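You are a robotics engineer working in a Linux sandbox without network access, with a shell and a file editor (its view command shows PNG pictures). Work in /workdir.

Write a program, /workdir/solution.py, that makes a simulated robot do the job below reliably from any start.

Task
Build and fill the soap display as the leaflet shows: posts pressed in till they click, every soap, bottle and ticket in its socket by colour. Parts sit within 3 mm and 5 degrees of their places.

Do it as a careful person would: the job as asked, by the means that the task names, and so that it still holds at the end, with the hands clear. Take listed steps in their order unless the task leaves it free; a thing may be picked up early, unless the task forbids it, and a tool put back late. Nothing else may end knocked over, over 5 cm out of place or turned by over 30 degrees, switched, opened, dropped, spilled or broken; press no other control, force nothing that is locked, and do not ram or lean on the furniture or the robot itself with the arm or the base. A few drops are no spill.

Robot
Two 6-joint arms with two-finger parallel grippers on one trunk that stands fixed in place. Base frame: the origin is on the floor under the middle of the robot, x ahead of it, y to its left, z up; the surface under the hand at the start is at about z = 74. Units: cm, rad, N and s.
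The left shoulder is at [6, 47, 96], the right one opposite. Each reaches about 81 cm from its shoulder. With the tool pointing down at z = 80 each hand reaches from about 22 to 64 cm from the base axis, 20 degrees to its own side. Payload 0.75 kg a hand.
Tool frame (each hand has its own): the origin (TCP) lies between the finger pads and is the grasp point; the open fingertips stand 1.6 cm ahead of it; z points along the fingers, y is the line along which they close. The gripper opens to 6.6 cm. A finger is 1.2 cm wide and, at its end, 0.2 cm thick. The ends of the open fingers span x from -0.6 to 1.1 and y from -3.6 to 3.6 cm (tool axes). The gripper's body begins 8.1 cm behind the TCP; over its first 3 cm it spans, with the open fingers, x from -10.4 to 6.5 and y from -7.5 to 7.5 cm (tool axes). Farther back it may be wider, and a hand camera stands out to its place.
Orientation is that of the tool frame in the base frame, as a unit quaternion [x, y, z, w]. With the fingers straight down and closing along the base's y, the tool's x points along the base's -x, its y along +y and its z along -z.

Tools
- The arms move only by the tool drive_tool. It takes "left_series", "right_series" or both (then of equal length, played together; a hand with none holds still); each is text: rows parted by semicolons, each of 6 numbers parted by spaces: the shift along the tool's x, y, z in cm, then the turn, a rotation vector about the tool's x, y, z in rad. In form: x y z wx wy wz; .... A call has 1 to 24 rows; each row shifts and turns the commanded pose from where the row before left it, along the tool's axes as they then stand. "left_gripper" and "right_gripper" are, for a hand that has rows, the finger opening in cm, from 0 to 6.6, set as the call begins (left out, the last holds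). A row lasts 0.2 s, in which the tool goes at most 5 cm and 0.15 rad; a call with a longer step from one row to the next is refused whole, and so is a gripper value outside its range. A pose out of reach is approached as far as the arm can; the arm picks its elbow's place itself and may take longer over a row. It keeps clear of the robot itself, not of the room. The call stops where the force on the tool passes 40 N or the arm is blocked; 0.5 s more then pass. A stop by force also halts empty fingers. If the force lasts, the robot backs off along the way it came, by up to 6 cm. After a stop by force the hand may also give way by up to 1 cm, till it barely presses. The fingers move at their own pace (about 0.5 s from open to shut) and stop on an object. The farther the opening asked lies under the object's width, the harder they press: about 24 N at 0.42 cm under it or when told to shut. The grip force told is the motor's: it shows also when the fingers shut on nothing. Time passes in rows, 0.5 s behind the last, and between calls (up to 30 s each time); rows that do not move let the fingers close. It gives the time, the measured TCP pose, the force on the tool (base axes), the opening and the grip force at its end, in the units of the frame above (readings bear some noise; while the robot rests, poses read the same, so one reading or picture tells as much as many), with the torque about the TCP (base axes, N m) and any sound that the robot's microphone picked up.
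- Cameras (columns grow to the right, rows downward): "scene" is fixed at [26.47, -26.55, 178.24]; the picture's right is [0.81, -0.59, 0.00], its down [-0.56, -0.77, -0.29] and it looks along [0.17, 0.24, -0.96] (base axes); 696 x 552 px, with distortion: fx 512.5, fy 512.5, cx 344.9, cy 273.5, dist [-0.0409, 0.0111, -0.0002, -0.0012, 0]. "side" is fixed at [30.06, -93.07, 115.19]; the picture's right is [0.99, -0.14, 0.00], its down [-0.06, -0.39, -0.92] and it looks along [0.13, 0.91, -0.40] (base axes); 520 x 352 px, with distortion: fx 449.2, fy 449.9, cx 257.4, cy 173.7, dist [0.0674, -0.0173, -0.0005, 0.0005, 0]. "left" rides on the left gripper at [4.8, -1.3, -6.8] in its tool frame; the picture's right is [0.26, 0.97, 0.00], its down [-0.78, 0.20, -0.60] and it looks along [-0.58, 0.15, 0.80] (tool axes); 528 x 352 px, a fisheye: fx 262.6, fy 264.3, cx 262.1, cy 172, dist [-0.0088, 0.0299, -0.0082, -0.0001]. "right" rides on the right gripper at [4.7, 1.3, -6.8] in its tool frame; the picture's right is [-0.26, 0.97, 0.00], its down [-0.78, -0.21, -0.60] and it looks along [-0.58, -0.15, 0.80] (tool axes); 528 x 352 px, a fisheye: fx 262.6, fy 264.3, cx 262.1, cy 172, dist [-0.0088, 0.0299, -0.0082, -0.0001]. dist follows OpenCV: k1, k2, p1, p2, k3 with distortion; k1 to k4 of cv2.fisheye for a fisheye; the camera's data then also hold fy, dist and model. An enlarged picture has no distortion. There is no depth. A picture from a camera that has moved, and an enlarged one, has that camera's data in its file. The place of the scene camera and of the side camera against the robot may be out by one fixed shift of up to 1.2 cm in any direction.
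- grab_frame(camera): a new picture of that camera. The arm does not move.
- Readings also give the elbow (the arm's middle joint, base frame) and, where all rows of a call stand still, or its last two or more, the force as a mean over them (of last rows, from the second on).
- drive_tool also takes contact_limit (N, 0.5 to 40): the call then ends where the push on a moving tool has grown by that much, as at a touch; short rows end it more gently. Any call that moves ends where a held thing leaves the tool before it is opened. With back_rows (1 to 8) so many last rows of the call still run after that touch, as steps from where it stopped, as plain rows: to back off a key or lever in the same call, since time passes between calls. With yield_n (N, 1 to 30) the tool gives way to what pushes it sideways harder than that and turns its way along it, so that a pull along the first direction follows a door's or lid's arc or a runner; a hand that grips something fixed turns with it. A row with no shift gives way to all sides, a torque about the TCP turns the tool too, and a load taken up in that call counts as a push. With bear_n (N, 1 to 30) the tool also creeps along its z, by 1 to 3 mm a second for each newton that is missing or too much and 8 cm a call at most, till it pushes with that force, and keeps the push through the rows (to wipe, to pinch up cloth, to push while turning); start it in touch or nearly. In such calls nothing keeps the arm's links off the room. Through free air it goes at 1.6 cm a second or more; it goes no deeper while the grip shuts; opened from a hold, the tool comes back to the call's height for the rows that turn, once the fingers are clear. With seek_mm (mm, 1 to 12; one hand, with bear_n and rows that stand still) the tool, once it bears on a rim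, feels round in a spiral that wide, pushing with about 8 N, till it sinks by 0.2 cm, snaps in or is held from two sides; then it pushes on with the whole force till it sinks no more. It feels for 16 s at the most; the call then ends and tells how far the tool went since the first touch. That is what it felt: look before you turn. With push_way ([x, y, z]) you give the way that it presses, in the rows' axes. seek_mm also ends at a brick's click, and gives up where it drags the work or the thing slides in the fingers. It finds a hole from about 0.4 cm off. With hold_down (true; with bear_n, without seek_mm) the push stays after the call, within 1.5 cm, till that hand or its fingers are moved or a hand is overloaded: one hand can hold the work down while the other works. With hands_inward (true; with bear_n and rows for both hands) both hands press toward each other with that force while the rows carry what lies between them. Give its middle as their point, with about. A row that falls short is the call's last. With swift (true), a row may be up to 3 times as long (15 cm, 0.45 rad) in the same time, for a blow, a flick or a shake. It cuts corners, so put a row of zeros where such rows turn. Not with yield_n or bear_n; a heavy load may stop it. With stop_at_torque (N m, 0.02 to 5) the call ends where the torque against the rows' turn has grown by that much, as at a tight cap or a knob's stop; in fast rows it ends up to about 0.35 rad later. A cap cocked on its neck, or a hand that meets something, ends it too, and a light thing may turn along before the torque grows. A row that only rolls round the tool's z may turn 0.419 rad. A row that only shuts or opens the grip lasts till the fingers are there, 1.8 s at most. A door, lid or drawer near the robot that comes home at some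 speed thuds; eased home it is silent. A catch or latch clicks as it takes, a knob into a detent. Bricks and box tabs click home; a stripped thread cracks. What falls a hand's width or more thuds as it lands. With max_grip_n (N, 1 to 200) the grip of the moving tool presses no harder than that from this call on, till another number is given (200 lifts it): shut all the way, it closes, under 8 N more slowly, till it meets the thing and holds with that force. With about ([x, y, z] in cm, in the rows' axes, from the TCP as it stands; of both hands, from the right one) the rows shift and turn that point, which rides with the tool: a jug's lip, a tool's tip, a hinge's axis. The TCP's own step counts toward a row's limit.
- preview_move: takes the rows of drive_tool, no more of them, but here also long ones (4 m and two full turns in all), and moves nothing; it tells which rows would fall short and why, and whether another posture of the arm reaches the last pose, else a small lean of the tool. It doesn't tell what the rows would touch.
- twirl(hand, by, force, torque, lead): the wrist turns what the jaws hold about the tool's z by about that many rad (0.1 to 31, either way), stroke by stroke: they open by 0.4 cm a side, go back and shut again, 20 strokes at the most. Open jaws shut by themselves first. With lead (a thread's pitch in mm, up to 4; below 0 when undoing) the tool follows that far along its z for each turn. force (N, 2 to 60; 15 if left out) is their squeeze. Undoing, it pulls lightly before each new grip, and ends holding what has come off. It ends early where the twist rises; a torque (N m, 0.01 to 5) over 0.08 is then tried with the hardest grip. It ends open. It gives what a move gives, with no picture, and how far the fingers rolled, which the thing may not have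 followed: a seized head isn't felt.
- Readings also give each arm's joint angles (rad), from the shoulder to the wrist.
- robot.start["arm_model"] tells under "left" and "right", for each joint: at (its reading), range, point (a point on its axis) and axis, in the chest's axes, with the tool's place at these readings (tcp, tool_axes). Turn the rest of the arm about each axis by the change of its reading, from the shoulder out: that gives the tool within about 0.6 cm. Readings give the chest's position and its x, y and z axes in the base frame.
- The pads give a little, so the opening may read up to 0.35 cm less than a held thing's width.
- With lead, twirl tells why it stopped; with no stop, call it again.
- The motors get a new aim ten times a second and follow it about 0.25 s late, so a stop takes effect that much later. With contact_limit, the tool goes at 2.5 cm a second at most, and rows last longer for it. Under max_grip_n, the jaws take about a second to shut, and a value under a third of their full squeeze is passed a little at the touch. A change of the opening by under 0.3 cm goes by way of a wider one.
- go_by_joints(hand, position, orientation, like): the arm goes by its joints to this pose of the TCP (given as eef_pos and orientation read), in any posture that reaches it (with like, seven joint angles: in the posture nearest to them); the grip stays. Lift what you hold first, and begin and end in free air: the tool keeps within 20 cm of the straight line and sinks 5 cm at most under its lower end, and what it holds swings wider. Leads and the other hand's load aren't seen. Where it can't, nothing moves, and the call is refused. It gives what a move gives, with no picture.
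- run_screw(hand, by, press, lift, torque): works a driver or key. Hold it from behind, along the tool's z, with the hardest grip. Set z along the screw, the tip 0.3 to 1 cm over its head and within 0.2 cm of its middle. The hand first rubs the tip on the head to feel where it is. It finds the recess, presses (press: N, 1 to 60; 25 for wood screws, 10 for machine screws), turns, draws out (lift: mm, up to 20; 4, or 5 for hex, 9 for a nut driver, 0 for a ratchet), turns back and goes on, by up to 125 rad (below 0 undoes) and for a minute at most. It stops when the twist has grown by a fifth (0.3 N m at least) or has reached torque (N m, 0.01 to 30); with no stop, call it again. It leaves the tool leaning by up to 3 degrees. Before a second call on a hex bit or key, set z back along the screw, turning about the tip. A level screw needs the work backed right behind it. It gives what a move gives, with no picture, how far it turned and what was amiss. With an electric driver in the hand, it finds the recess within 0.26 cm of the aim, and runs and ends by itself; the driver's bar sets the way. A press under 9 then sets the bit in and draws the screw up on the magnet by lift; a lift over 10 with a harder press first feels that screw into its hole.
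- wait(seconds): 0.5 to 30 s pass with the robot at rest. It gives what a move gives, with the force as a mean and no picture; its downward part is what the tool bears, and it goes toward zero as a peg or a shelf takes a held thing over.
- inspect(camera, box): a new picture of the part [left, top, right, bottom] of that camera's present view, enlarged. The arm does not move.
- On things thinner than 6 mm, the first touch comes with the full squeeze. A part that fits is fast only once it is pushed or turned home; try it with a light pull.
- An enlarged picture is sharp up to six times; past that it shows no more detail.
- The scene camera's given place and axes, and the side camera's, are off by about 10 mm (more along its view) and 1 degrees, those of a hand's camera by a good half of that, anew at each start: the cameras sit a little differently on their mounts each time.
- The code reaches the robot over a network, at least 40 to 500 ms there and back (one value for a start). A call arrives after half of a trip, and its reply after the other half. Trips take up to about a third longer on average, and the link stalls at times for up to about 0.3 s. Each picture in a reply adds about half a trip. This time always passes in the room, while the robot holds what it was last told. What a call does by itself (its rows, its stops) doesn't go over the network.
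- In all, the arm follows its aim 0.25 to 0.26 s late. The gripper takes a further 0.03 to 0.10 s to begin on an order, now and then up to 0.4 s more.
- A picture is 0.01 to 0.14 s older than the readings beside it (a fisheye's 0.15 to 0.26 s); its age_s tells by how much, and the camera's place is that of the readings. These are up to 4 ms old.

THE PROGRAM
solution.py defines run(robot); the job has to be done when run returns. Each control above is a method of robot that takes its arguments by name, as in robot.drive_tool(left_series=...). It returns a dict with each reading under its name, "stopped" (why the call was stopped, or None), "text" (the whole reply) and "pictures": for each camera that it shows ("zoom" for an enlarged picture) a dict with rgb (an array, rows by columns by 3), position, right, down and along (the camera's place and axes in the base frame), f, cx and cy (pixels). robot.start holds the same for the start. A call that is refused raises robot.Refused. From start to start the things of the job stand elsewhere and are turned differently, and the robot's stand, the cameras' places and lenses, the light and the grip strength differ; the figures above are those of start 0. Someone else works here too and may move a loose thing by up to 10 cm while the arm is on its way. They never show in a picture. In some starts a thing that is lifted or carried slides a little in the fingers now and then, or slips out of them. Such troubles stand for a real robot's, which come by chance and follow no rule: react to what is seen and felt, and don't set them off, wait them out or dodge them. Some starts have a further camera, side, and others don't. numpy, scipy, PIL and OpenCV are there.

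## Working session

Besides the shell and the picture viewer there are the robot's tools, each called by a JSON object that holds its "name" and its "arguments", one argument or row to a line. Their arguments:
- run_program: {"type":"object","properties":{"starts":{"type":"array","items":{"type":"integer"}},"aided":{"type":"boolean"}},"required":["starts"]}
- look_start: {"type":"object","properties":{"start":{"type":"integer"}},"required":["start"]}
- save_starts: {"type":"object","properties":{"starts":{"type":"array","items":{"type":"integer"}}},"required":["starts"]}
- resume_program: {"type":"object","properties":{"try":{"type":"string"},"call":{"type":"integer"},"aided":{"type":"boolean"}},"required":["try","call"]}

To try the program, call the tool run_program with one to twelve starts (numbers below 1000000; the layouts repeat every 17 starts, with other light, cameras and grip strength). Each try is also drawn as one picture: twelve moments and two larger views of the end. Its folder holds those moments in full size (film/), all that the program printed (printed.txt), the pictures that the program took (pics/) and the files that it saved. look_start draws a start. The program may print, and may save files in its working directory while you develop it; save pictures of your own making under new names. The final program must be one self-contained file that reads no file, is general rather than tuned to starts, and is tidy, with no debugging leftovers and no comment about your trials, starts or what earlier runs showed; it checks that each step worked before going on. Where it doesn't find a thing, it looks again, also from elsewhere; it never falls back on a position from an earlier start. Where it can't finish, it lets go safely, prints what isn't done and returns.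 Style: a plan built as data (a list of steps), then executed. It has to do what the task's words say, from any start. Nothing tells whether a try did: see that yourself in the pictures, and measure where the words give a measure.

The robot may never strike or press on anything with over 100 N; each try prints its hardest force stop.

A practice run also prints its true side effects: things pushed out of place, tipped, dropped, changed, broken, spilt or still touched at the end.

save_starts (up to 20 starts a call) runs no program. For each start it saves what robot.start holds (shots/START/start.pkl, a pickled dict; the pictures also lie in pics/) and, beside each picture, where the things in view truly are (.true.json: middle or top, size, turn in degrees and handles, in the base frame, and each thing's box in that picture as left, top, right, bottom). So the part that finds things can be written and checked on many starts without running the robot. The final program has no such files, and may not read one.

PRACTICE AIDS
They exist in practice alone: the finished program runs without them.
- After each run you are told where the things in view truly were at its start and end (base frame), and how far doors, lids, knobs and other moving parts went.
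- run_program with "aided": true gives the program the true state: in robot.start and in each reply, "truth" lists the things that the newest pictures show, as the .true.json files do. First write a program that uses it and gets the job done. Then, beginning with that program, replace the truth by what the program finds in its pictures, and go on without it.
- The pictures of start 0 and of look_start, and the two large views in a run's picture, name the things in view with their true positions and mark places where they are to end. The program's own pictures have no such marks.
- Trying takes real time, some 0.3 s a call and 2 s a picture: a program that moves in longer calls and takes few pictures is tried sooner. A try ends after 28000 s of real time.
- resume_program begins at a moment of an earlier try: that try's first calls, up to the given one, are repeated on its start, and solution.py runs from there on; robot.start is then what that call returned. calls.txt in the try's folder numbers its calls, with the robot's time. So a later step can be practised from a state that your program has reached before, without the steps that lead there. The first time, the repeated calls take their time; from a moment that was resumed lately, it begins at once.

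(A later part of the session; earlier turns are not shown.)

View /workdir/v/a.png

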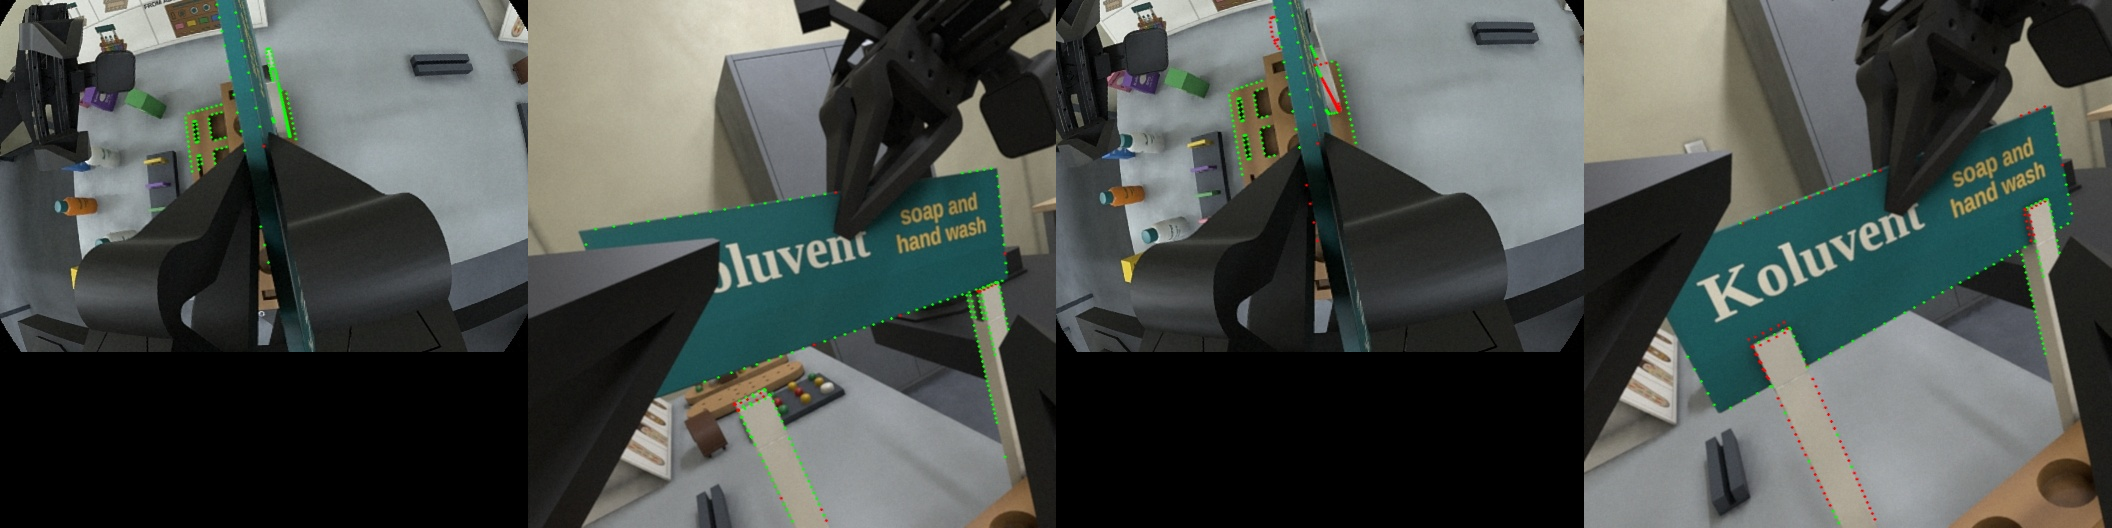

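```bash
cd /workdir && cp -r src /tmp/src_017; dev/lr 017_start171 887 935 150 | grep -v hover; echo; dev/lr 017_start176 398 440 150 | grep -v hover; dev/lr 017_start176 575 604 150 | grep -v hover
```

```text
887 measure [[.52 33] [.84 112] [.79 88]] base [20 3 24] [.135 .057 .003] sd [.04 .05 .03]
887 owners [[.12 .05 -.03] [.06 -.05 .01]] [[.76 216] [.64 179]]
887 verify teal header [. -.03 .12 .01 . ] .818
887 saved real 1747 TRUTH header board [-.1 0 ] tilt 0
887 === carry orange bottle (-8.1 2.6 6.1 left arm .164 pad [. . 4.4] dir [.7 .4 -.5]
889 look right arm 500 hidden .0 dist 32.096 [.6 .4 -.7]
894 sight orange bottle .831 [-.06 .033 .012]
896 shut [.11 -.16 .01] 3.08 3.2
902 measure [[.3 25] [.27 23]] base [0 26] [-.044 -.021 .002] sd [.05 .05 .04]
902 owners [[.07 -.03 -.03]] [[.91 233]]
902 gauge .287 pad [. . 4.4] turn [. . ] off [.17 -.21 2.96 0 -.01 0] 3.08
909 sink .11 .23 2.79 5| .09 .22 2.77 9| 
913 measure [[.32 28] [.17 15]] base [0 25] [-.038 -.025 0] sd [.05 .05 .04]
913 owners [[.1 -.06 -.04]] [[.91 246]]
913 gauge .308 pad [-.69 -.45 4.04] turn [.01 -.03 -.02] off [.61 .41 3.19 0 -.04 0] 3.08
918 sink .07 .08 3.05 5| .02 .23 2.99 9| 
922 measure [[.36 31] [.16 14]] base [5 23] [.08 .109 .001] sd [.05 .05 .04]
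922 owners [[.21 -.19 .03]] [[.86 255]]
922 gauge .348 pad [-.64 -.46 3.53] turn [. -.15 -.01] off [.3 .33 3.7 .08 -.14 ] 3.08
929 sink .07 .05 3.58 5| -.04 .07 3.54 10| 
933 measure [[.32 28] [.12 10]] base [36 22] [-.02 -.07 0] sd [.05 .05 .03]
933 owners [[.11 -.18 -.02]] [[.86 267]]
933 gauge .311 pad [-.75 -.47 2.69] turn [. -.06 0] off [.43 .37 4.57 .03 -.07 ] 3.08

398 find blue ticket [.67 .6 -.03 -.09 .66 .59] [32.8 18. 75.7] [0 . 1]
398 saved real 986 TRUTH header board [.2 0 ] tilt 0
398 === carry orange bottle (-8.1 2.6 6.1 left arm .167 pad [. . 4.4] dir [. .8 -.6]
400 look right arm 500 hidden .0 dist 39.852 [.7 .5 -.6]
404 sight orange bottle .88 [-.05 -.252 .008]
406 shut [.15 .03 -.01] 3.08 3.2
412 measure [[.35 21] [.46 19]] base [0 20] [-.232 .074 -.002] sd [.05 .06 .04]
412 owners [[.14 -.01 .04]] [[.76 129]]
412 gauge .432 pad [-.01 .21 3.77] turn [0 .03 ] off [-.14 .16 4.81 0 .01 .01] 1.97
419 sink .08 -.09 4.68 3| .06 .04 4.68 10| 
423 measure [[.42 27] [.46 19]] base [0 26] [-.057 .13 0] sd [.05 .06 .04]
423 owners [[.21 -.29 .05]] [[.76 121]]
423 gauge .432 pad [.1 .4 3.69] turn [.03 .01 -.05] off [-.05 .3 4.79 .02 -.05 .01] 1.97
430 sink -.21 -.35 4.84 6| -.26 -.08 4.84 9| 
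434 measure [[.29 20] [.44 14]] base [0 27] [-.028 -.013 0] sd [.05 .06 .04]
434 owners [[.34 -.3 .03]] [[.76 113]]
434 gauge .4 pad [.04 .33 3.78] turn [-.02 .12 .03] off [.07 .42 4.86 -.08 .04 .01] 2.0
576 measure [[.26 19] [.5 19] [.18 14]] base [0 21 19] [.069 .02 .002] sd [.05 .05 .03]
576 owners [[.21 -.17 .08]] [[.44 93]]
576 gauge .463 pad [.19 -.27 3.79] turn [0 .01 -.02] off [-.3 .22 4.76 .03 -.02 -.01] 1.99
583 sink -.09 -.19 4.72 -1| -.23 -.18 4.71 5| 
588 measure [[.23 17] [.4 16] [.18 14]] base [0 24 17] [.013 .036 -.002] sd [.05 .05 .03]
588 owners [[.23 -.19 .08]] [[.4 87]]
588 gauge .372 pad [.13 -.45 3.72] turn [.01 .08 .03] off [-.22 .22 4.82 -.04 .03 0] 1.99
595 sink -.06 .09 4.77 -2| -.19 .19 4.75 10| 
596 while placing: the orange bottle does not go home
597 no route left arm 2.5 [.549 .864 1.43 1.984 1.32 -2.49] [1.201 1.087 1.728 -1.235 1.965 2.718]
598 refused swing [.48 .255 1.606 1.423 1.665 -1.922] [1.005 .584 1.758 -.148 1.961 .789]
600 refused swing [1.002 .583 1.758 -.148 1.958 .793] [1.201 1.087 1.728 -1.235 1.965 2.718]
601 !! drive_tool stopped in row 14 (left hand: the held thing left the tool; the commanded pose is now the measured one None None
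603 PRINT Taking stock as the orange bottle does not go home.
603 saved trouble603 real 1493 TRUTH header board [.1 0 ] tilt 0
```

```bash
cd /workdir && wc -l src/*.py dev/* 2>/dev/null | tail -80
```

```text
   144 src/a_geom.py
   113 src/b_kin.py
   123 src/c_parts.py
   273 src/d_vision.py
   106 src/e_survey.py
   160 src/f_arm.py
   162 src/g_plan.py
   188 src/h_bench.py
   305 src/i_planner.py
    94 src/j_work.py
   176 src/k_watch.py
   181 src/l_handle.py
   109 src/m_job.py
   391 dev/cal0.pkl
   387 dev/cal16.pkl
   413 dev/cal7.pkl
    19 dev/calib1.py
    25 dev/calib2.py
     7 dev/crop
    11 dev/ed.py
    25 dev/exp1.py
    23 dev/exp_head.py
    26 dev/fric.py
     4 dev/full.py
     2 dev/lg
    91 dev/lib.py
     3 dev/lr
    49 dev/meas.py
    11 dev/pl.py
    33 dev/plan_test.py
     3 dev/pt
    93 dev/rec.py
     2 dev/sm
    10 dev/st
  3762 total
```

```bash
cd /workdir && cat src/a_geom.py src/b_kin.py src/c_parts.py
```

```text
import contextlib
import copy
import itertools
import math
from collections import Counter, namedtuple

import cv2
import numpy as np
from scipy.optimize import least_squares
from scipy.sparse.csgraph import dijkstra
from scipy.spatial.transform import Rotation

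cv2.setNumThreads(1)

# ---------------------------------------------------------------- geometry (cm, rad)

EX, EY, EZ = np.eye(3)
CORNERS = np.array(list(itertools.product((-1, 1), repeat=3)), float)


def unit(v):
    v = np.asarray(v, float)
    return v / np.maximum(np.linalg.norm(v, axis=-1, keepdims=True), 1e-12)


def norm(v):
    return float(np.linalg.norm(v))


def rot(vector):
    return cv2.Rodrigues(np.asarray(vector, float))[0]


def rotvec(R):
    return Rotation.from_matrix(R).as_rotvec()


def about(axis, angles):
    """Rotations about the axis number 0, 1 or 2."""
    i, j = (axis + 1) % 3, (axis + 2) % 3
    R = np.zeros((*np.shape(angles), 3, 3))
    R[..., axis, axis] = 1
    R[..., i, i] = R[..., j, j] = np.cos(angles)
    R[..., j, i] = np.sin(angles)
    R[..., i, j] = -R[..., j, i]
    return R


def about_y(angles):
    return about(1, angles)


def about_z(angles):
    return about(2, angles)


def pose(p=(0, 0, 0), R=np.eye(3)):
    T = np.zeros((*np.broadcast_shapes(np.shape(p)[:-1], np.shape(R)[:-2]), 4, 4))
    T[..., :3, :3], T[..., :3, 3], T[..., 3, 3] = R, p, 1
    return T


def inv(T):
    return np.linalg.inv(T)


def apply(T, points):
    return np.asarray(points, float) @ T[:3, :3].T + T[:3, 3]


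def shifted(T, by):
    return pose(T[..., :3, 3] + by, T[..., :3, :3])


def turned(T, vector, centre):
    """T turned by a rotation vector about a point, both in the outer frame."""
    R = rot(vector)
    return pose(centre + R @ (T[:3, 3] - centre), R @ T[:3, :3])


def nudged(T, step):
    """T shifted by step[:3] and turned about its own origin by step[3:], in outer axes."""
    return pose(T[:3, 3] + step[:3], rot(step[3:]) @ T[:3, :3])


def gap(A, B):
    """The step that nudges A to B."""
    turn = rotvec(B[..., :3, :3] @ np.swapaxes(A[..., :3, :3], -1, -2))
    return np.concatenate([B[..., :3, 3] - A[..., :3, 3], turn], -1)


def squared_up(R):
    """R tilted till the one of its axes that is nearest to the vertical is vertical."""
    up = R[:, np.abs(R[2]).argmax()]
    axis = np.cross(up * np.sign(up[2]), EZ)
    return rot(unit(axis) * math.asin(norm(axis))) @ R


def wrap(angle, period=2 * math.pi):
    return (angle + period / 2) % period - period / 2


def heading(v):
    return math.atan2(v[1], v[0])


def excess(value, free, unit_cost):
    """A cost that is nothing up to `free` and grows squarely from there, through 1 at `unit_cost`."""
    return np.maximum((value - free) / (unit_cost - free), 0) ** 2


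def box(x, y, z):
    """The pose and half sizes of the box that spans three ranges."""
    low, high = np.array([x, y, z], float).T
    return pose((low + high) / 2), np.abs(high - low) / 2


def stacked(boxes):
    return np.array([T for T, _ in boxes]), np.array([half for _, half in boxes])


def clearance(poses, halves, obstacles, cap=3.0):
    """For each row of box poses, a lower bound of the distance to the nearest of the stacked obstacles."""
    A, a = poses.reshape(-1, 4, 4), np.broadcast_to(halves, (*poses.shape[:-2], 3)).reshape(-1, 3)
    B, b = obstacles
    span_a, span_b = (np.einsum("nij,nj->ni", np.abs(T[:, :3, :3]), half) for T, half in ((A, a), (B, b)))
    near = np.ones((len(A), len(B)), bool)
    for k in range(3):
        near &= np.abs(A[:, k, 3, None] - B[:, k, 3]) < span_a[:, k, None] + span_b[:, k] + cap
    least = np.full(len(A), float(cap))
    pairs = np.argwhere(near)
    for start in range(0, len(pairs), 20000):
        i, j = pairs[start:start + 20000].T
        for crossed in (False, True):
            P, Q = A[i, :3, :3], B[j, :3, :3]
            axes = np.concatenate([P, Q], 2).transpose(0, 2, 1)
            if crossed:
                across = np.cross(axes[:, :3, None], axes[:, None, 3:]).reshape(-1, 9, 3)
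                axes = np.concatenate([axes, unit(across + 1e-7 * EZ)], 1)
            apart = (np.abs(axes @ (B[j, :3, 3:] - A[i, :3, 3:])) - np.abs(axes @ P) @ a[i, :, None]
                     - np.abs(axes @ Q) @ b[j, :, None]).max((1, 2))
            i, j, apart = i[apart < cap], j[apart < cap], apart[apart < cap]
        np.minimum.at(least, i, apart)
    return least.reshape(poses.shape[:-2]).min(-1)


# ---------------------------------------------------------------- arm kinematics

JOINTS = [0, 1, 3, 4, 5, 6]  # the third of the seven readings is a locked joint


class Chain:
    """Waist, shoulder, elbow and a roll-pitch-roll wrist, sized from the robot's own arm model."""

    def __init__(self, model, chest):
        points = np.array(model["point"], float)[JOINTS]
        at = np.array(model["at"], float)[JOINTS]
        self.limits = np.array(model["range"], float)[JOINTS]
        mirror = float(np.sign(model["axis"][0][2]))
        self.signs = np.array([mirror, 1, 1, mirror, 1, mirror])
        self.zero = np.zeros(6)
        self.root = chest @ pose(points[1])
        upper = about_z(-mirror * at[0]) @ (points[2] - points[1])
        self.upper = norm(upper)
        self.crook = math.atan2(upper[0], upper[2]) - at[1]
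        self.fore = norm(points[4] - points[2])
        self.hand = norm(np.array(model["tcp"]) - points[4])

    def with_errors(self, errors):
        """The same chain with six offsets to its joint readings and six to its mounting."""
        chain = copy.copy(self)
        chain.zero, chain.root = errors[:6], nudged(self.root, errors[6:12])
        return chain

    def frames(self, q):
        """The poses of the upper arm at the shoulder, the forearm at the elbow, and the tool."""
        q = np.moveaxis((q + self.zero) * self.signs, -1, 0)
        waist, shoulder = self.root[:3, :3] @ about_z(q[0]), self.root[:3, 3]
        upper = waist @ about_y(q[1] + self.crook)
        fore = waist @ about_y(q[1] + q[2]) @ about_z(q[3])
        tool = fore @ about_y(q[4]) @ about_z(q[5])
        elbow = shoulder + self.upper * upper[..., 2]
        tcp = elbow + self.fore * fore[..., 2] + self.hand * tool[..., 2]
        return pose(shoulder, upper), pose(elbow, fore), pose(tcp, tool)

    def forward(self, q):
        return self.frames(q)[2]

    def axes(self, q):
        """The tool pose, a point on each joint's axis, and the axes."""
        upper, fore, tool = self.frames(q)
        points = np.array([upper[:3, 3]] * 2 + [fore[:3, 3]] + [apply(tool, -self.hand * EZ)] * 3)
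        axes = np.array([self.root[:3, 2], upper[:3, 1], upper[:3, 1], fore[:3, 2], fore[:3, 1], tool[:3, 2]])
        return tool, points, axes * self.signs[:, None]

    def jacobian(self, q):
        tool, points, axes = self.axes(q)
        return np.vstack([np.cross(axes, tool[:3, 3] - points).T, axes.T])

    def weight(self, q):
        """The torque (N m) that the arm's own weight puts on each joint."""
        tool, points, axes = self.axes(q)
        masses = ((0.9, points[2], 2), (0.5, points[3], 3), (0.8, apply(tool, (-1, 0, -10)), 6))
        return sum(0.0981 * mass * np.sum(np.cross(EZ, centre - points) * axes, 1) * (np.arange(6) < joints)
                   for mass, centre, joints in masses)

    def postures(self, T):
        """Both joint sets, wrist flipped and not, for each tool pose; the arm is straight where it falls short."""
        T = inv(self.root) @ T
        x, y, z = np.moveaxis(T[..., :3, 3] - self.hand * T[..., :3, 2], -1, 0)
        cosine = (x * x + y * y + z * z - self.upper ** 2 - self.fore ** 2) / (2 * self.upper * self.fore)
        waist, bend = np.arctan2(y, x), np.arccos(np.clip(cosine, -1, 1))
        lean = np.arctan2(np.hypot(x, y), z) - np.arctan2(self.fore * np.sin(bend), self.upper + self.fore * np.cos(bend))
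        W = about_y(-lean - bend) @ about_z(-waist) @ T[..., :3, :3]
        pitch = np.arccos(np.clip(W[..., 2, 2], -1, 1))
        first, last = np.arctan2(W[..., 1, 2], W[..., 0, 2]), np.arctan2(W[..., 2, 1], -W[..., 2, 0])
        both = [np.stack([waist, lean - self.crook, bend + self.crook, wrap(first + flip), sign * pitch, wrap(last + flip)], -1)
                for flip, sign in ((0, 1), (math.pi, -1))]
        return np.stack(both, -2) * self.signs - self.zero

    def nearest(self, T, q):
        return min(self.postures(T), key=lambda other: norm(other - q))

    def room(self, q):
        """How far the joints are from their limits and the elbow from straight."""
        room = np.minimum(q - self.limits[:, 0], self.limits[:, 1] - q).min(-1)
        return np.minimum(room, q[..., 2] - self.crook - 0.25)

    def strain(self, q):
        """The cost of working in a posture: stretched out, near a limit, or with a straight wrist."""
        room, pitch = self.room(q), np.minimum(np.abs(q[..., 4]), np.abs(q[..., 4] + self.zero[4]))
        cost = excess(q[..., 2] - self.crook, 1.3, 0.6) + excess(room, 0.4, 0.18) + excess(pitch, 0.7, 0.35)
        return np.where((room > 0.1) & (pitch > 0.2), cost, np.inf)


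def finger_boxes(opening):
    """The fingers as flights of steps: x range, inner and outer face, z range."""
    steps = (((-0.7, 1.1), 0.0, 0.5, (0.8, 1.6)), ((-1.0, 1.1), 0.0, 0.75, (0.1, 0.8)), ((-1.3, 1.1), 0.0, 1.05, (-0.6, 0.1)),
             ((-1.7, 1.3), 0.1, 1.6, (-1.5, -0.6)), ((-2.5, 1.8), 0.2, 2.5, (-3.2, -1.5)), ((-3.3, 2.3), 0.3, 2.8, (-8.1, -3.2)))
    return [box(x, (side * (opening / 2 + inner), side * (opening / 2 + outer)), z)
            for x, inner, outer, z in steps for side in (-1, 1)]


def finger_hulls(opening):
    """Two boxes round both fingers together."""
    return [box((-1.7, 1.3), (-opening / 2 - 1.6, opening / 2 + 1.6), (-1.5, 1.6)),
            box((-3.3, 2.3), (-opening / 2 - 2.8, opening / 2 + 2.8), (-8.1, -1.5))]


PALM_BOXES = [box((-4.4, 2.8), (-7.7, 7.7), (-11.6, -7.9)), box((-3.6, 3.3), (-3.1, 3.1), (-23.0, -11.6)),
              box((-12.2, -3.6), (-2.7, 2.7), (-15.0, -9.2))]
CAMERA_BOX = box((2.8, 6.8), (-2.9, 2.9), (-11.0, -6.3))
FOREARM_BOX, UPPER_ARM_BOX = box((-3.5, 3.5), (-4.2, 4.2), (-3, 30)), box((-4, 6), (-5, 5), (0, 33))


def hand_boxes(opening):
    return finger_boxes(opening) + PALM_BOXES + [CAMERA_BOX]


# ---------------------------------------------------------------- the kit

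TABLE = 74.0


class Shape:
    """A rigid part: solid blocks, and points along its edges with the two faces that meet there."""

    def __init__(self, spacing):
        self.spacing = spacing
        self.blocks = []
        self.drums = []
        self.hulls = []
        self.edges = np.zeros((0, 10))

    def edge(self, a, b, face, other, rim=False):
        count = max(3, int(norm(b - a) / self.spacing))
        points = a + np.outer((np.arange(count) + 0.8) / (count + 0.6), b - a)
        self.edges = np.vstack([self.edges, np.c_[points, np.tile([*face, *other, rim], (count, 1))]])

    def block(self, middle, size, joined=()):
        """A box; `joined` lists its faces (axis, sign) that lie against another block."""
        middle, half = np.array(middle, float), np.array(size) / 2
        self.blocks.append((middle, half))
        self.hulls.append((middle + CORNERS * half, None))
        E = np.eye(3)
        for k, s, t in itertools.product(range(3), (-1, 1), (-1, 1)):
            i, j = (k + 1) % 3, (k + 2) % 3
            if (i, s) not in joined and (j, t) not in joined:
                centre = middle + (s * E[i] + t * E[j]) * half
                self.edge(centre - E[k] * half, centre + E[k] * half, s * E[i], t * E[j])
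        return self

    def erase(self, middle, size):
        """Drop the edge points where two blocks meet flush."""
        self.edges = self.edges[np.any(np.abs(self.edges[:, :3] - middle) > np.array(size) / 2, axis=1)]

    def pocket(self, middle, size):
        half = np.array([*size, 0]) / 2
        for out, along in ((EX, EY), (-EX, EY), (EY, EX), (-EY, EX)):
            self.edge(middle + (out - along) * half, middle + (out + along) * half, EZ, -out, rim=True)

    def ring(self, middle, radius, face, rim):
        for a in np.linspace(0, 2 * math.pi, 24, endpoint=False):
            out = about_z(a)[:, 0]
            self.edges = np.vstack([self.edges, [*(middle + radius * out), *face, *(-out if rim else out), rim]])

    def drum(self, low, high, radius, paint=None):
        self.drums.append((low, high, radius, paint))
        self.blocks.append((EZ * (low + high) / 2, np.array([0.9 * radius, 0.9 * radius, (high - low) / 2])))
        circle = radius * np.array([about_z(a)[:, 0] for a in np.arange(12) * math.pi / 6])
        self.hulls.append((np.vstack([circle + low * EZ, circle + high * EZ]), paint))
        return self


# The base's frame lies in its top face, x to the right and y to the back; parts have theirs in their foot.
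SUPPORT_SLOTS = [(-12.3, 2.6), (12.3, 2.6)]
POST_HOLES = [(-8.0, 6.6), (8.0, 6.6)]
COLUMNS = [-11.2, -5.6, 0.0, 5.6, 11.2]
SOAP_ROW, TICKET_ROW = -2.9, -6.7
BOTTLE_WELLS = [-8.1, -2.7, 2.7, 8.1]


def kit():
    base = Shape(0.8).block((0, 0, -1.1), (29.0, 16.4, 2.2))
    for (sx, sy), (px, py) in zip(SUPPORT_SLOTS, POST_HOLES):
        base.pocket((sx, sy, 0), (1.28, 3.28))
        base.pocket((px, py, 0), (1.28, 1.06))
    for x in COLUMNS:
        base.pocket((x, SOAP_ROW, 0), (4.16, 2.76))
        base.pocket((x, TICKET_ROW, 0), (3.4, 0.6))
    shelf = Shape(0.7).block((0, 0, 0.9), (28.4, 5.2, 1.8))
    for x, _ in SUPPORT_SLOTS:
        shelf.pocket((x, 0, 1.8), (1.32, 3.32))
    for x in BOTTLE_WELLS:
        shelf.ring((x, 0, 1.8), 1.68, EZ, rim=True)
    support = Shape(0.3).block((0, 0, 2.75), (1.2, 5.2, 5.5))
    support.block((0, 0, -0.55), (1.2, 3.2, 1.1), joined=[(2, 1)]).block((0, 0, 6.05), (1.2, 3.2, 1.1), joined=[(2, -1)])
    support.erase((0, 0, 2.75), (2.0, 3.2, 5.6))
    post = Shape(0.4).block((0, 0, 9.65), (1.6, 1.4, 19.3)).block((0, 0, -0.6), (1.2, 1.0, 1.2), joined=[(2, 1)])
    post.erase((0, 0, 19.3), (2.0, 2.0, 0.1))
    for y in (-0.525, 0.525):
        post.block((0, y, 20.4), (1.6, 0.35, 2.2), joined=[(2, -1)])
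    bottle = Shape(0.3).drum(0, 6.6, 1.6).drum(7.6, 9.2, 1.05, "teal")
    for height, radius, face in ((0.08, 1.55, -EZ), (7.6, 1.05, -EZ), (9.2, 1.05, EZ)):
        bottle.ring(height * EZ, radius, face, rim=False)
    leaflet = Shape(1.5).block((0, 0.1, 14.85), (42.0, 0.2, 29.7))
    return {"base": base, "shelf": shelf, "support": support, "post": post, "bottle": bottle, "leaflet": leaflet,
            "header": Shape(0.6).block((0, 0, 3.5), (22.0, 0.6, 7.0)),
            "soap": Shape(0.35).block((0, 0, 3.3), (4.0, 2.6, 6.6)),
            "ticket": Shape(0.2).block((0, 0, 1.7), (3.3, 0.5, 3.4)),
            "rack": Shape(0.8).block((0, 0, 0.7), (18.4, 5.2, 1.4)),
            "stand": Shape(0.8).block((0, 0, 1.0), (12.0, 3.2, 2.0))}


SHAPES = kit()


class Thing:
    def __init__(self, kind, paint, T=None):
        self.kind, self.paint, self.T = kind, paint, T
        self.shape = SHAPES[kind]
        self.paints = [own or paint for _, own in self.shape.hulls]

    def __repr__(self):
        return f"{self.paint} {self.kind}"

    def boxes(self, T=None):
        T = self.T if T is None else T
        return [(T @ pose(middle), half) for middle, half in self.shape.blocks]

    def corners(self, T=None):
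        return np.vstack([apply(frame, CORNERS * half) for frame, half in self.boxes(T)])

    def middle(self):
        return apply(self.T, self.shape.blocks[0][0])

    def resting(self, R, xy, level=TABLE):
        """The pose in which it lies, turned by R, with its middle over xy."""
        lowest = min((points @ R[2]).min() for points, _ in self.shape.hulls)
        return pose([*(xy[:2] - R[:2] @ self.shape.blocks[0][0]), level - lowest], R)
```

```bash
cd /workdir && cat src/d_vision.py src/e_survey.py
```

```text
# ---------------------------------------------------------------- pictures

# hue and its tolerance (degrees), least and most saturation, all measured against the grey table
PAINTS = {"wood": (33, 16, 0.22, 0.92), "orange": (36, 8, 0.76, 3.0), "yellow": (53, 9, 0.62, 3.0),
          "green": (115, 28, 0.2, 1.0), "teal": (182, 14, 0.3, 3.0), "blue": (210, 14, 0.33, 3.0),
          "purple": (274, 25, 0.22, 1.2), "pink": (-12, 22, 0.2, 0.9)}
OPPONENT = np.array([[2, -1, -1] / np.sqrt(6), [0, 1, -1] / np.sqrt(2), [1 / 3] * 3], np.float32)


def ramp(x, middle, width):
    return np.clip((x - middle) / width + 0.5, 0, 1)


def likeness(colours, paint, slack=1.0):
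    """How much colours (relative to the table's) look like a paint, from 0 to 1; more slack allows for shade."""
    a, b, light = np.moveaxis(np.log(colours) @ OPPONENT.T, -1, 0)
    saturation = np.hypot(a, b)
    if paint == "white":
        return ramp(saturation, 0.24, -0.1) * ramp(light, -0.75 * slack, 0.3)
    if paint == "dark":
        return ramp(saturation, 0.26, -0.1) * ramp(light, -0.45, -0.2)
    if paint == "black":
        return ramp(saturation, 0.26, -0.1) * ramp(light, -1.15, -0.3)
    hue, tolerance, least, most = PAINTS[paint]
    off = np.abs(wrap(np.degrees(np.arctan2(b, a)) - hue, 360))
    return ramp(off, tolerance * slack, -7) * ramp(saturation, least / slack ** 0.6, 0.12) * ramp(saturation, most, -0.15)


def commonest_grey(pixels):
    pixels = pixels.reshape(-1, 3) + 4.0
    saturation = np.linalg.norm(np.log(pixels) @ OPPONENT[:2].T, axis=1)
    pixels = pixels[saturation <= max(0.3, np.percentile(saturation, 10))]
    return np.median(pixels[pixels.sum(1) >= np.median(pixels.sum(1))], axis=0)


class View:
    """A picture with its camera, whose pose T is refined as things are recognised in it."""

    def __init__(self, picture, grey=None):
        self.rgb = np.asarray(picture["rgb"])
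        axes = np.c_[picture["right"], picture["down"], picture["along"]]
        self.T = pose(picture["position"], Rotation.from_matrix(axes).as_matrix())
        self.f = np.array([picture["f"], picture.get("fy", picture["f"])], float)
        self.centre = np.array([picture["cx"], picture["cy"]], float)
        self.k = np.array(picture.get("dist", np.zeros(5)), float)
        self.fisheye = picture.get("model") == "fisheye"
        self.size = np.array(self.rgb.shape[1::-1])
        self.grey = commonest_grey(cv2.blur(self.rgb, (5, 5))[::4, ::4]) if grey is None else grey
        self.colours = (cv2.GaussianBlur(self.rgb.astype(np.float32), (0, 0), 0.7) + 4) / np.float32(self.grey)
        self.hidden_by = []

    def distort(self, xy):
        k, r2 = self.k, np.sum(xy * xy, -1, keepdims=True)
        if self.fisheye:
            r = np.sqrt(r2) + 1e-9
            t = np.arctan(r)
            return xy / r * t * np.polyval([*k[3::-1], 1], t * t)
        r2 = np.minimum(r2, 2.0)
        return xy * np.polyval([k[4], k[1], k[0], 1], r2) + 2 * xy * (xy @ k[[3, 2]])[..., None] + r2 * k[[3, 2]]

    def project(self, points):
        local = (np.asarray(points, float) - self.T[:3, 3]) @ self.T[:3, :3]
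        return self.distort(local[..., :2] / np.maximum(local[..., 2:], 1e-3)) * self.f + self.centre

    def rays(self, pixels):
        wanted = (np.asarray(pixels, float) - self.centre) / self.f
        xy = wanted.copy()
        for _ in range(20):
            xy += wanted - self.distort(xy)
        return unit(np.concatenate([xy, np.ones_like(xy[..., :1])], -1)) @ self.T[:3, :3].T

    def on_level(self, pixels, z):
        rays = self.rays(pixels)
        return self.T[:3, 3] + rays * (z - self.T[2, 3]) / rays[..., 2:]

    def shows(self, pixels, margin=3):
        return np.all((pixels > margin) & (pixels < self.size - 1 - margin), axis=-1)

    def frame_round(self, points, shape):
        """The box, a sixth of `shape` at least, to enlarge for a closer look at some points."""
        pixels = self.project(points)
        half = np.ones(2) * shape / 2 * np.clip(((np.ptp(pixels, axis=0) + 16) / shape).max(), 1 / 6, 1)
        middle = np.clip((pixels.max(0) + pixels.min(0)) / 2, half, self.size - half)
        return [int(v) for v in np.r_[middle - half, middle + half]]

    def sample(self, pixels, image=None):
        image = self.colours if image is None else image
        return cv2.remap(image, pixels.astype(np.float32), None, cv2.INTER_LINEAR, borderMode=cv2.BORDER_REPLICATE)


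def blocked(eye, points, boxes):
    """Which points are hidden from the eye by any of the boxes."""
    hit = np.zeros(len(points), bool)
    for T, half in boxes:
        start = (eye - T[:3, 3]) @ T[:3, :3]
        way = (points - eye) @ T[:3, :3] + 1e-9
        a, b = (-half - start) / way, (half - start) / way
        enter, leave = np.minimum(a, b).max(1), np.maximum(a, b).min(1)
        hit |= (enter < leave) & (enter < 1) & (enter > 0)
    return hit


OUTLINE, CREASE, RIM = 0, 1, 2


class Contour:
    """The points of a thing's edges that a view should show, and the picture's evidence across them."""

    def __init__(self, view, thing, boxes):
        self.view, self.thing = view, thing
        eye = apply(inv(thing.T), view.T[:3, 3])
        E = thing.shape.edges
        points, one, two = E[:, :3], E[:, 3:6], E[:, 6:9]
        sight = unit(eye - points)
        first, second = np.sum(sight * one, 1), np.sum(sight * two, 1)
        rim = E[:, 9] > 0
        keep = np.where(rim, first > 0.15, np.maximum(first, second) > 0.08)
        inward = np.where((rim | (first > second))[:, None], -two, -one)
        sort = np.where(rim, RIM, np.where(np.minimum(first, second) > 0.02, CREASE, OUTLINE))
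        rows = [np.c_[points, np.cross(one, two), inward, sort][keep]]
        for (low, high, radius, _), side in itertools.product(thing.shape.drums, (-1, 1)):
            out = about_z(heading(eye) + side * math.acos(min(1, radius / norm(eye[:2]))))[:, 0]
            for z in np.arange(low + 0.3, high - 0.2, thing.shape.spacing):
                rows.append([[*(radius * out + z * EZ), *EZ, *-out, OUTLINE]])
        rows = np.vstack(rows)
        world = apply(thing.T, rows[:, :3])
        pixels = view.project(world)
        along = view.project(apply(thing.T, rows[:, :3] + 0.01 * rows[:, 3:6])) - pixels
        inside = view.project(apply(thing.T, rows[:, :3] + 0.01 * rows[:, 6:9])) - pixels
        normals = unit(along[:, ::-1] * [1, -1])
        normals *= -np.sign(np.sum(normals * inside, 1, keepdims=True) + 1e-12)
        keep = view.shows(pixels) & ((world - view.T[:3, 3]) @ view.T[:3, 2] > 1)
        keep[keep] = ~blocked(view.T[:3, 3], world[keep], boxes)
        self.points, self.pixels, self.normals = rows[keep, :3], pixels[keep], normals[keep]
        self.sort, self.paints = rows[keep, 9], np.full(len(self.points), thing.paint, object)
        for low, _, _, paint in thing.shape.drums[1:]:
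            self.paints[self.points[:, 2] >= low] = paint

    def scan(self, reach):
        """Score each offset along each normal as the place of the edge."""
        self.reach = reach = int(reach)
        offsets = np.arange(-reach - 3, reach + 4)
        line = self.pixels[:, None] + offsets[:, None] * self.normals[:, None]
        side = 1.5 * (self.normals[:, ::-1] * [1, -1])[:, None]
        colours = sum(self.view.sample(line + k * side) for k in (-1, 0, 1)) / 3
        step = colours[:, 4:-2] - colours[:, 2:-4]
        self.slope = np.linalg.norm(step, axis=2)
        contrast = self.slope / (np.linalg.norm(colours[:, 3:-3], axis=2) + 0.25)
        own, shaded = np.zeros((2, *colours.shape[:2]), np.float32)
        for paint in set(self.paints):
            rows = self.paints == paint
            own[rows], shaded[rows] = likeness(colours[rows], paint), likeness(colours[rows], paint, 1.7)
        either = np.maximum(own, 0.7 * shaded)
        inner, outer = np.maximum(either[:, :-6], either[:, 1:-5]), np.minimum(own[:, 6:], own[:, 5:-1])
        sort = self.sort[:, None]
        distinct = np.where(np.isin(self.paints, ("white", "wood")), 0.4, 0.9)[:, None]
        weight = np.where(sort == OUTLINE, 1 - distinct * outer, np.where(sort == CREASE, 0.6 * outer, step.sum(2) < 0))
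        finger = np.where(sort == RIM, 0, 0.7 * likeness(colours[:, 6:], "black"))
        strength = np.clip(contrast - 0.012, 0, None)
        self.score = strength / (strength + 0.06) * inner * weight * (1 - finger)
        return self

    def pick(self, count=3):
        """Keep the best few edge candidates of each point, to a fraction of a pixel."""
        before, at, after = self.slope[:, :-2], self.slope[:, 1:-1], self.slope[:, 2:]
        score = np.where((at > before) & (at >= after), self.score[:, 1:-1], 0)
        place = np.arange(1 - self.reach, self.reach) + np.clip(
            0.5 * (after - before) / np.maximum(2 * at - before - after, 1e-6), -0.5, 0.5)
        best = np.argsort(-score, axis=1)[:, :count]
        self.offsets, self.weights = np.take_along_axis(place, best, 1), np.take_along_axis(score, best, 1)
        return self

    def moved(self):
        """The points' present places, their offsets from where they were scanned, and its gradient."""
        world = apply(self.thing.T, self.points)
        nearby = world + np.vstack([np.zeros(3), 0.01 * np.eye(3)])[:, None]
        offsets = np.sum((self.view.project(nearby) - self.pixels) * self.normals, -1)
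        return world, offsets[0], (offsets[1:] - offsets[0]).T / 0.01

    def match(self, offset, blur):
        """Each point's miss to its likeliest candidate, and the belief in that match."""
        miss = self.offsets - offset[:, None]
        belief = self.weights ** 2 * np.exp(-0.5 * (miss / blur) ** 2)
        total = belief.sum(1)
        return (belief * miss).sum(1) / (total + 1e-9), total / (total + 0.04)


def contours(views, things, around):
    found = []
    for thing in things:
        boxes = [(T, half * (0.72, 0.72, 0.97) if other is thing and thing.shape.drums else half - 0.03)
                 for other in around for T, half in other.boxes()]
        found += [Contour(view, thing, boxes + view.hidden_by) for view in views]
    return [c for c in found if len(c.points) > 2]


def spread(shift, turn, frame=np.eye(4), origin=None):
    """The covariance of a pose at `origin` that may shift and turn by so much along and about a frame's axes."""
    R, lever = frame[:3, :3], np.zeros(3) if origin is None else origin - frame[:3, 3]
    M = np.block([[R, np.cross(R.T, lever).T], [np.zeros((3, 3)), R]])
    return M * np.r_[np.broadcast_to(shift, 3), np.broadcast_to(turn, 3)] ** 2 @ M.T


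def twist_rows(world, gradient, origin):
    return np.c_[gradient, np.cross(world - origin, gradient)]


def search(body, covariance, found):
    """Move a view or thing to the pose within its uncertainty that lays most contour on edges."""
    if not found:
        return
    sign = -1 if isinstance(body, View) else 1
    root = np.linalg.cholesky(covariance)
    J = np.vstack([sign * twist_rows(*c.moved()[::2], body.T[:3, 3]) for c in found]) @ root
    reach = int(np.clip(3 * np.percentile(np.linalg.norm(J, axis=1), 80), 6, 90))
    every = 1 + len(J) // 350
    score = np.vstack([c.scan(reach).score for c in found]).astype(np.float32)[::every]
    J = J[::every]
    random, rows = np.random.default_rng(0), np.arange(len(J))
    tries, width = np.zeros((1, 6)), 1.2
    for count in (2500, 1000, 800, 600):
        blur = max(1, int(reach * width / 14))
        soft = cv2.blur(cv2.dilate(score, np.ones((1, 2 * blur - 1))), (2 * blur + 1, 1))
        soft[:, [0, -1]] = 0
        tries = np.vstack([tries, tries[random.integers(len(tries), size=count)] + width * random.normal(size=(count, 6))])
        columns = np.clip(tries @ J.T + reach + 0.5, 0, 2 * reach).astype(int)
        merit = soft[rows, columns].mean(1) - 0.002 * np.sum(tries ** 2, 1)
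        tries, width = tries[np.argsort(-merit)[:12]], width * 0.4
    body.T = nudged(body.T, root @ tries[0])


class Fit:
    """Adjusts views and things, each within its covariance, till the things' edges lie on the pictures'."""

    def __init__(self, views, things, free, around, priors=None, reaches=(8, 4)):
        self.slots = {body: slice(6 * i, 6 * i + 6) for i, body in enumerate(free)}
        priors = {body: (priors or {}).get(body, body.T) for body in free}
        stiffness = {body: np.linalg.inv(covariance) for body, covariance in free.items()}
        for reach in reaches:
            self.contours = [c.scan(reach).pick() for c in contours(views, things, around)]
            for blur in np.geomspace(reach / 2.5, max(0.7, reach / 7), 4):
                H, pull = np.zeros((6 * len(free),) * 2), np.zeros(6 * len(free))
                for body, slot in self.slots.items():
                    H[slot, slot], pull[slot] = stiffness[body], stiffness[body] @ gap(body.T, priors[body])
                for c in self.contours:
                    world, offset, gradient = c.moved()
                    c.miss, c.belief = c.match(offset, blur)
                    J = np.zeros((len(world), len(pull)))
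                    for body, sign in ((c.view, -1), (c.thing, 1)):
                        if body in free:
                            J[:, self.slots[body]] = sign * twist_rows(world, gradient, body.T[:3, 3])
                    weighted = J.T * c.belief / (blur ** 2 + 0.02 ** 2 * np.sum(gradient ** 2, 1))
                    H += weighted @ J
                    pull += weighted @ c.miss
                self.covariance = np.linalg.inv(H)
                step = self.covariance @ pull
                for body, slot in self.slots.items():
                    body.T = nudged(body.T, step[slot])

    def support(self, *bodies):
        """The share and the number of the contour points of these things or views that found an edge."""
        beliefs = [c.belief for c in self.contours if all(b is c.thing or b is c.view for b in bodies)]
        found = np.concatenate(beliefs + [np.zeros(1)]) > 0.4
        return found.mean(), int(found.sum())

    def best_share(self, thing):
        """The share of a thing's contour that found an edge in the view which bears it out best."""
        return max([np.sum(c.belief > 0.4) / (len(c.belief) + 4) for c in self.contours if c.thing is thing], default=0)

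    def doubt(self, body):
        return self.covariance[self.slots[body], self.slots[body]]


# ---------------------------------------------------------------- finding things from above

UPRIGHT, ON_FACE, ON_SIDE, UPTURNED = np.eye(3), rot(EX * math.pi / 2), rot(EY * math.pi / 2), rot(EX * math.pi)


def paint_on(image, view, thing, T, value=None, offset=0, shrink=1):
    """Draw a thing's silhouette; without a value, each of its hulls gets its own number."""
    hulls = [apply(T, points) for points, _ in thing.shape.hulls]
    for i in np.argsort([-norm(hull.mean(0) - view.T[:3, 3]) for hull in hulls]):
        pixels = (view.project(hulls[i]) + 0.5) / shrink - 0.5 - offset
        cv2.fillConvexPoly(image, cv2.convexHull(np.int32(8 * pixels)), int(i + 1) if value is None else value, shift=3)


def disc(radius):
    return cv2.getStructuringElement(cv2.MORPH_ELLIPSE, (2 * int(radius) + 1,) * 2)


class Overview(View):
    """The fixed camera's pictures joined into one that looks straight down from the same place."""

    SCALE = 9  # pixels to a cm of table
    FAR_LEFT, EXTENT = np.array([115.0, 80.0]), (150, 104)

    def __init__(self, views):
        eye = views[0].T[:3, 3]
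        f, centre = self.SCALE * (eye[2] - TABLE), self.SCALE * (self.FAR_LEFT - eye[:2])
        columns, rows = np.meshgrid(*(np.arange(self.SCALE * n) / self.SCALE for n in self.EXTENT))
        self.x, self.y = np.float32(self.FAR_LEFT[0] - rows), np.float32(self.FAR_LEFT[1] - columns)
        points = np.dstack([self.x, self.y, np.full(rows.shape, TABLE)])[1::3, 1::3]
        rgb = np.zeros((*rows.shape, 3), np.uint8)
        for view in views:
            pixels = cv2.resize(view.project(points), None, fx=3, fy=3)
            seen = view.shows(pixels, 1)
            rgb[seen] = view.sample(pixels, view.rgb)[seen]
        self.seen = rgb.any(2)
        middle = (np.abs(self.x - 50) < 20) & (np.abs(self.y) < 35) & self.seen
        super().__init__({"rgb": rgb, "position": eye, "right": -EY, "down": -EX, "along": -EZ,
                          "f": f, "cx": centre[1], "cy": centre[0]}, commonest_grey(rgb[middle][::7]))
        self.maps = {}

    def evidence(self, paint):
        if paint not in self.maps:
            self.maps[paint] = np.float32(likeness(self.colours, paint))
            if paint == "white":
                self.maps[paint] *= ramp(np.log(self.colours[..., 0]), 0.17, 0.3)
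        return self.maps[paint]

    def covered(self, things, by=0.2):
        mask = np.zeros(self.seen.shape, np.uint8)
        for thing in things:
            paint_on(mask, self, thing, thing.T, 1)
        return cv2.dilate(mask, disc(by * self.SCALE)) > 0

    def clutter(self, where):
        """Boxes round whatever else stands in a part of the picture."""
        a, b, light = np.moveaxis(np.log(self.colours) @ OPPONENT.T, -1, 0)
        odd = np.uint8(where & ((np.hypot(a, b) > 0.25) | (light < -0.55) | (light > 0.25)))
        odd = cv2.morphologyEx(cv2.morphologyEx(odd, cv2.MORPH_CLOSE, disc(4)), cv2.MORPH_OPEN, disc(9))
        boxes = []
        for outline in cv2.findContours(odd, cv2.RETR_EXTERNAL, cv2.CHAIN_APPROX_SIMPLE)[0]:
            middle, size, turn = cv2.minAreaRect(np.float32(self.on_level(outline[:, 0], TABLE + 1)[:, :2]))
            boxes.append((pose([*middle, TABLE + 2.5], about_z(math.radians(turn))), np.array([*size, 5]) / 2))
        return boxes

    def match(self, thing, rests, where, count=3):
        """The best poses (score, T) of a thing's silhouette on its paint, given its ways (R, level) to rest."""
        paints = thing.paints
        size = np.sort(2 * thing.shape.blocks[0][1])
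        shrink = 6 if size[1] > 20 else 3 if size[2] > 10 and size[1] > 3 else 2 if size[2] > 4 else 1
        maps = {paint: cv2.resize(self.evidence(paint) * where, None, fx=1 / shrink, fy=1 / shrink,
                                  interpolation=cv2.INTER_AREA) for paint in set(paints)}
        blobs = cv2.morphologyEx(np.uint8(self.evidence(paints[-1]) * where > 0.5), cv2.MORPH_CLOSE, disc(3))
        stats = cv2.connectedComponentsWithStats(blobs)[2][1:]
        area = stats[:, 4] / self.SCALE ** 2
        stats = stats[(area > min(0.3 * size[0], 0.06 * size[1]) * size[2]) & (area < 7 * size[1] * size[2])]
        found = []
        for left, top, width, height, _ in stats[np.argsort(-stats[:, 4])[:10]]:
            centre = np.array([left + width / 2, top + height / 2])
            for R, level in rests:
                xy = self.on_level(centre, level + np.abs(R[2]) @ thing.shape.blocks[0][1])
                round_one = thing.shape.drums and R[2, 2] > 0.9
                poses = [thing.resting(about_z(yaw) @ R, xy, level)
                         for yaw in np.arange(0, 0.01 if round_one else 2 * math.pi, 1.1 / min(size[2], 25))]
                found.append(max((self.slide(thing, T, paints, maps, shrink, np.array([width, height]) / 2 + 40)
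                                  for T in poses), key=lambda f: f[0]))
        return sorted(found, key=lambda f: -f[0])[:count]

    def slide(self, thing, T, paints, maps, shrink, reach):
        pixels = self.project(apply(T, np.vstack([points for points, _ in thing.shape.hulls]))) / shrink
        corner = np.floor(pixels.min(0)) - 5
        labels = np.zeros(np.int32(pixels.max(0) + 7 - corner)[::-1], np.uint8)
        paint_on(labels, self, thing, T, None, corner, shrink)
        reach = np.int32(reach / shrink)
        score = 0
        for paint, image in maps.items():
            inside = np.float32(np.isin(labels, [i + 1 for i, p in enumerate(paints) if p == paint]))
            around = cv2.dilate(inside, disc(4)) - inside
            window = cv2.warpAffine(image, np.c_[np.eye(2), reach - corner], tuple(labels.shape[::-1] + 2 * reach),
                                    flags=cv2.INTER_NEAREST)
            share = 1 if len(maps) == 1 else 0.3 if paint == thing.paint else 0.7
            score += share * cv2.matchTemplate(window, inside / (inside.sum() + 1) - around / (around.sum() + 1), cv2.TM_CCORR)
        _, best, _, place = cv2.minMaxLoc(score)
        middle = apply(T, thing.shape.blocks[0][0])
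        return best, shifted(T, self.on_level(self.project(middle) + shrink * (place - reach), middle[2]) - middle)
```

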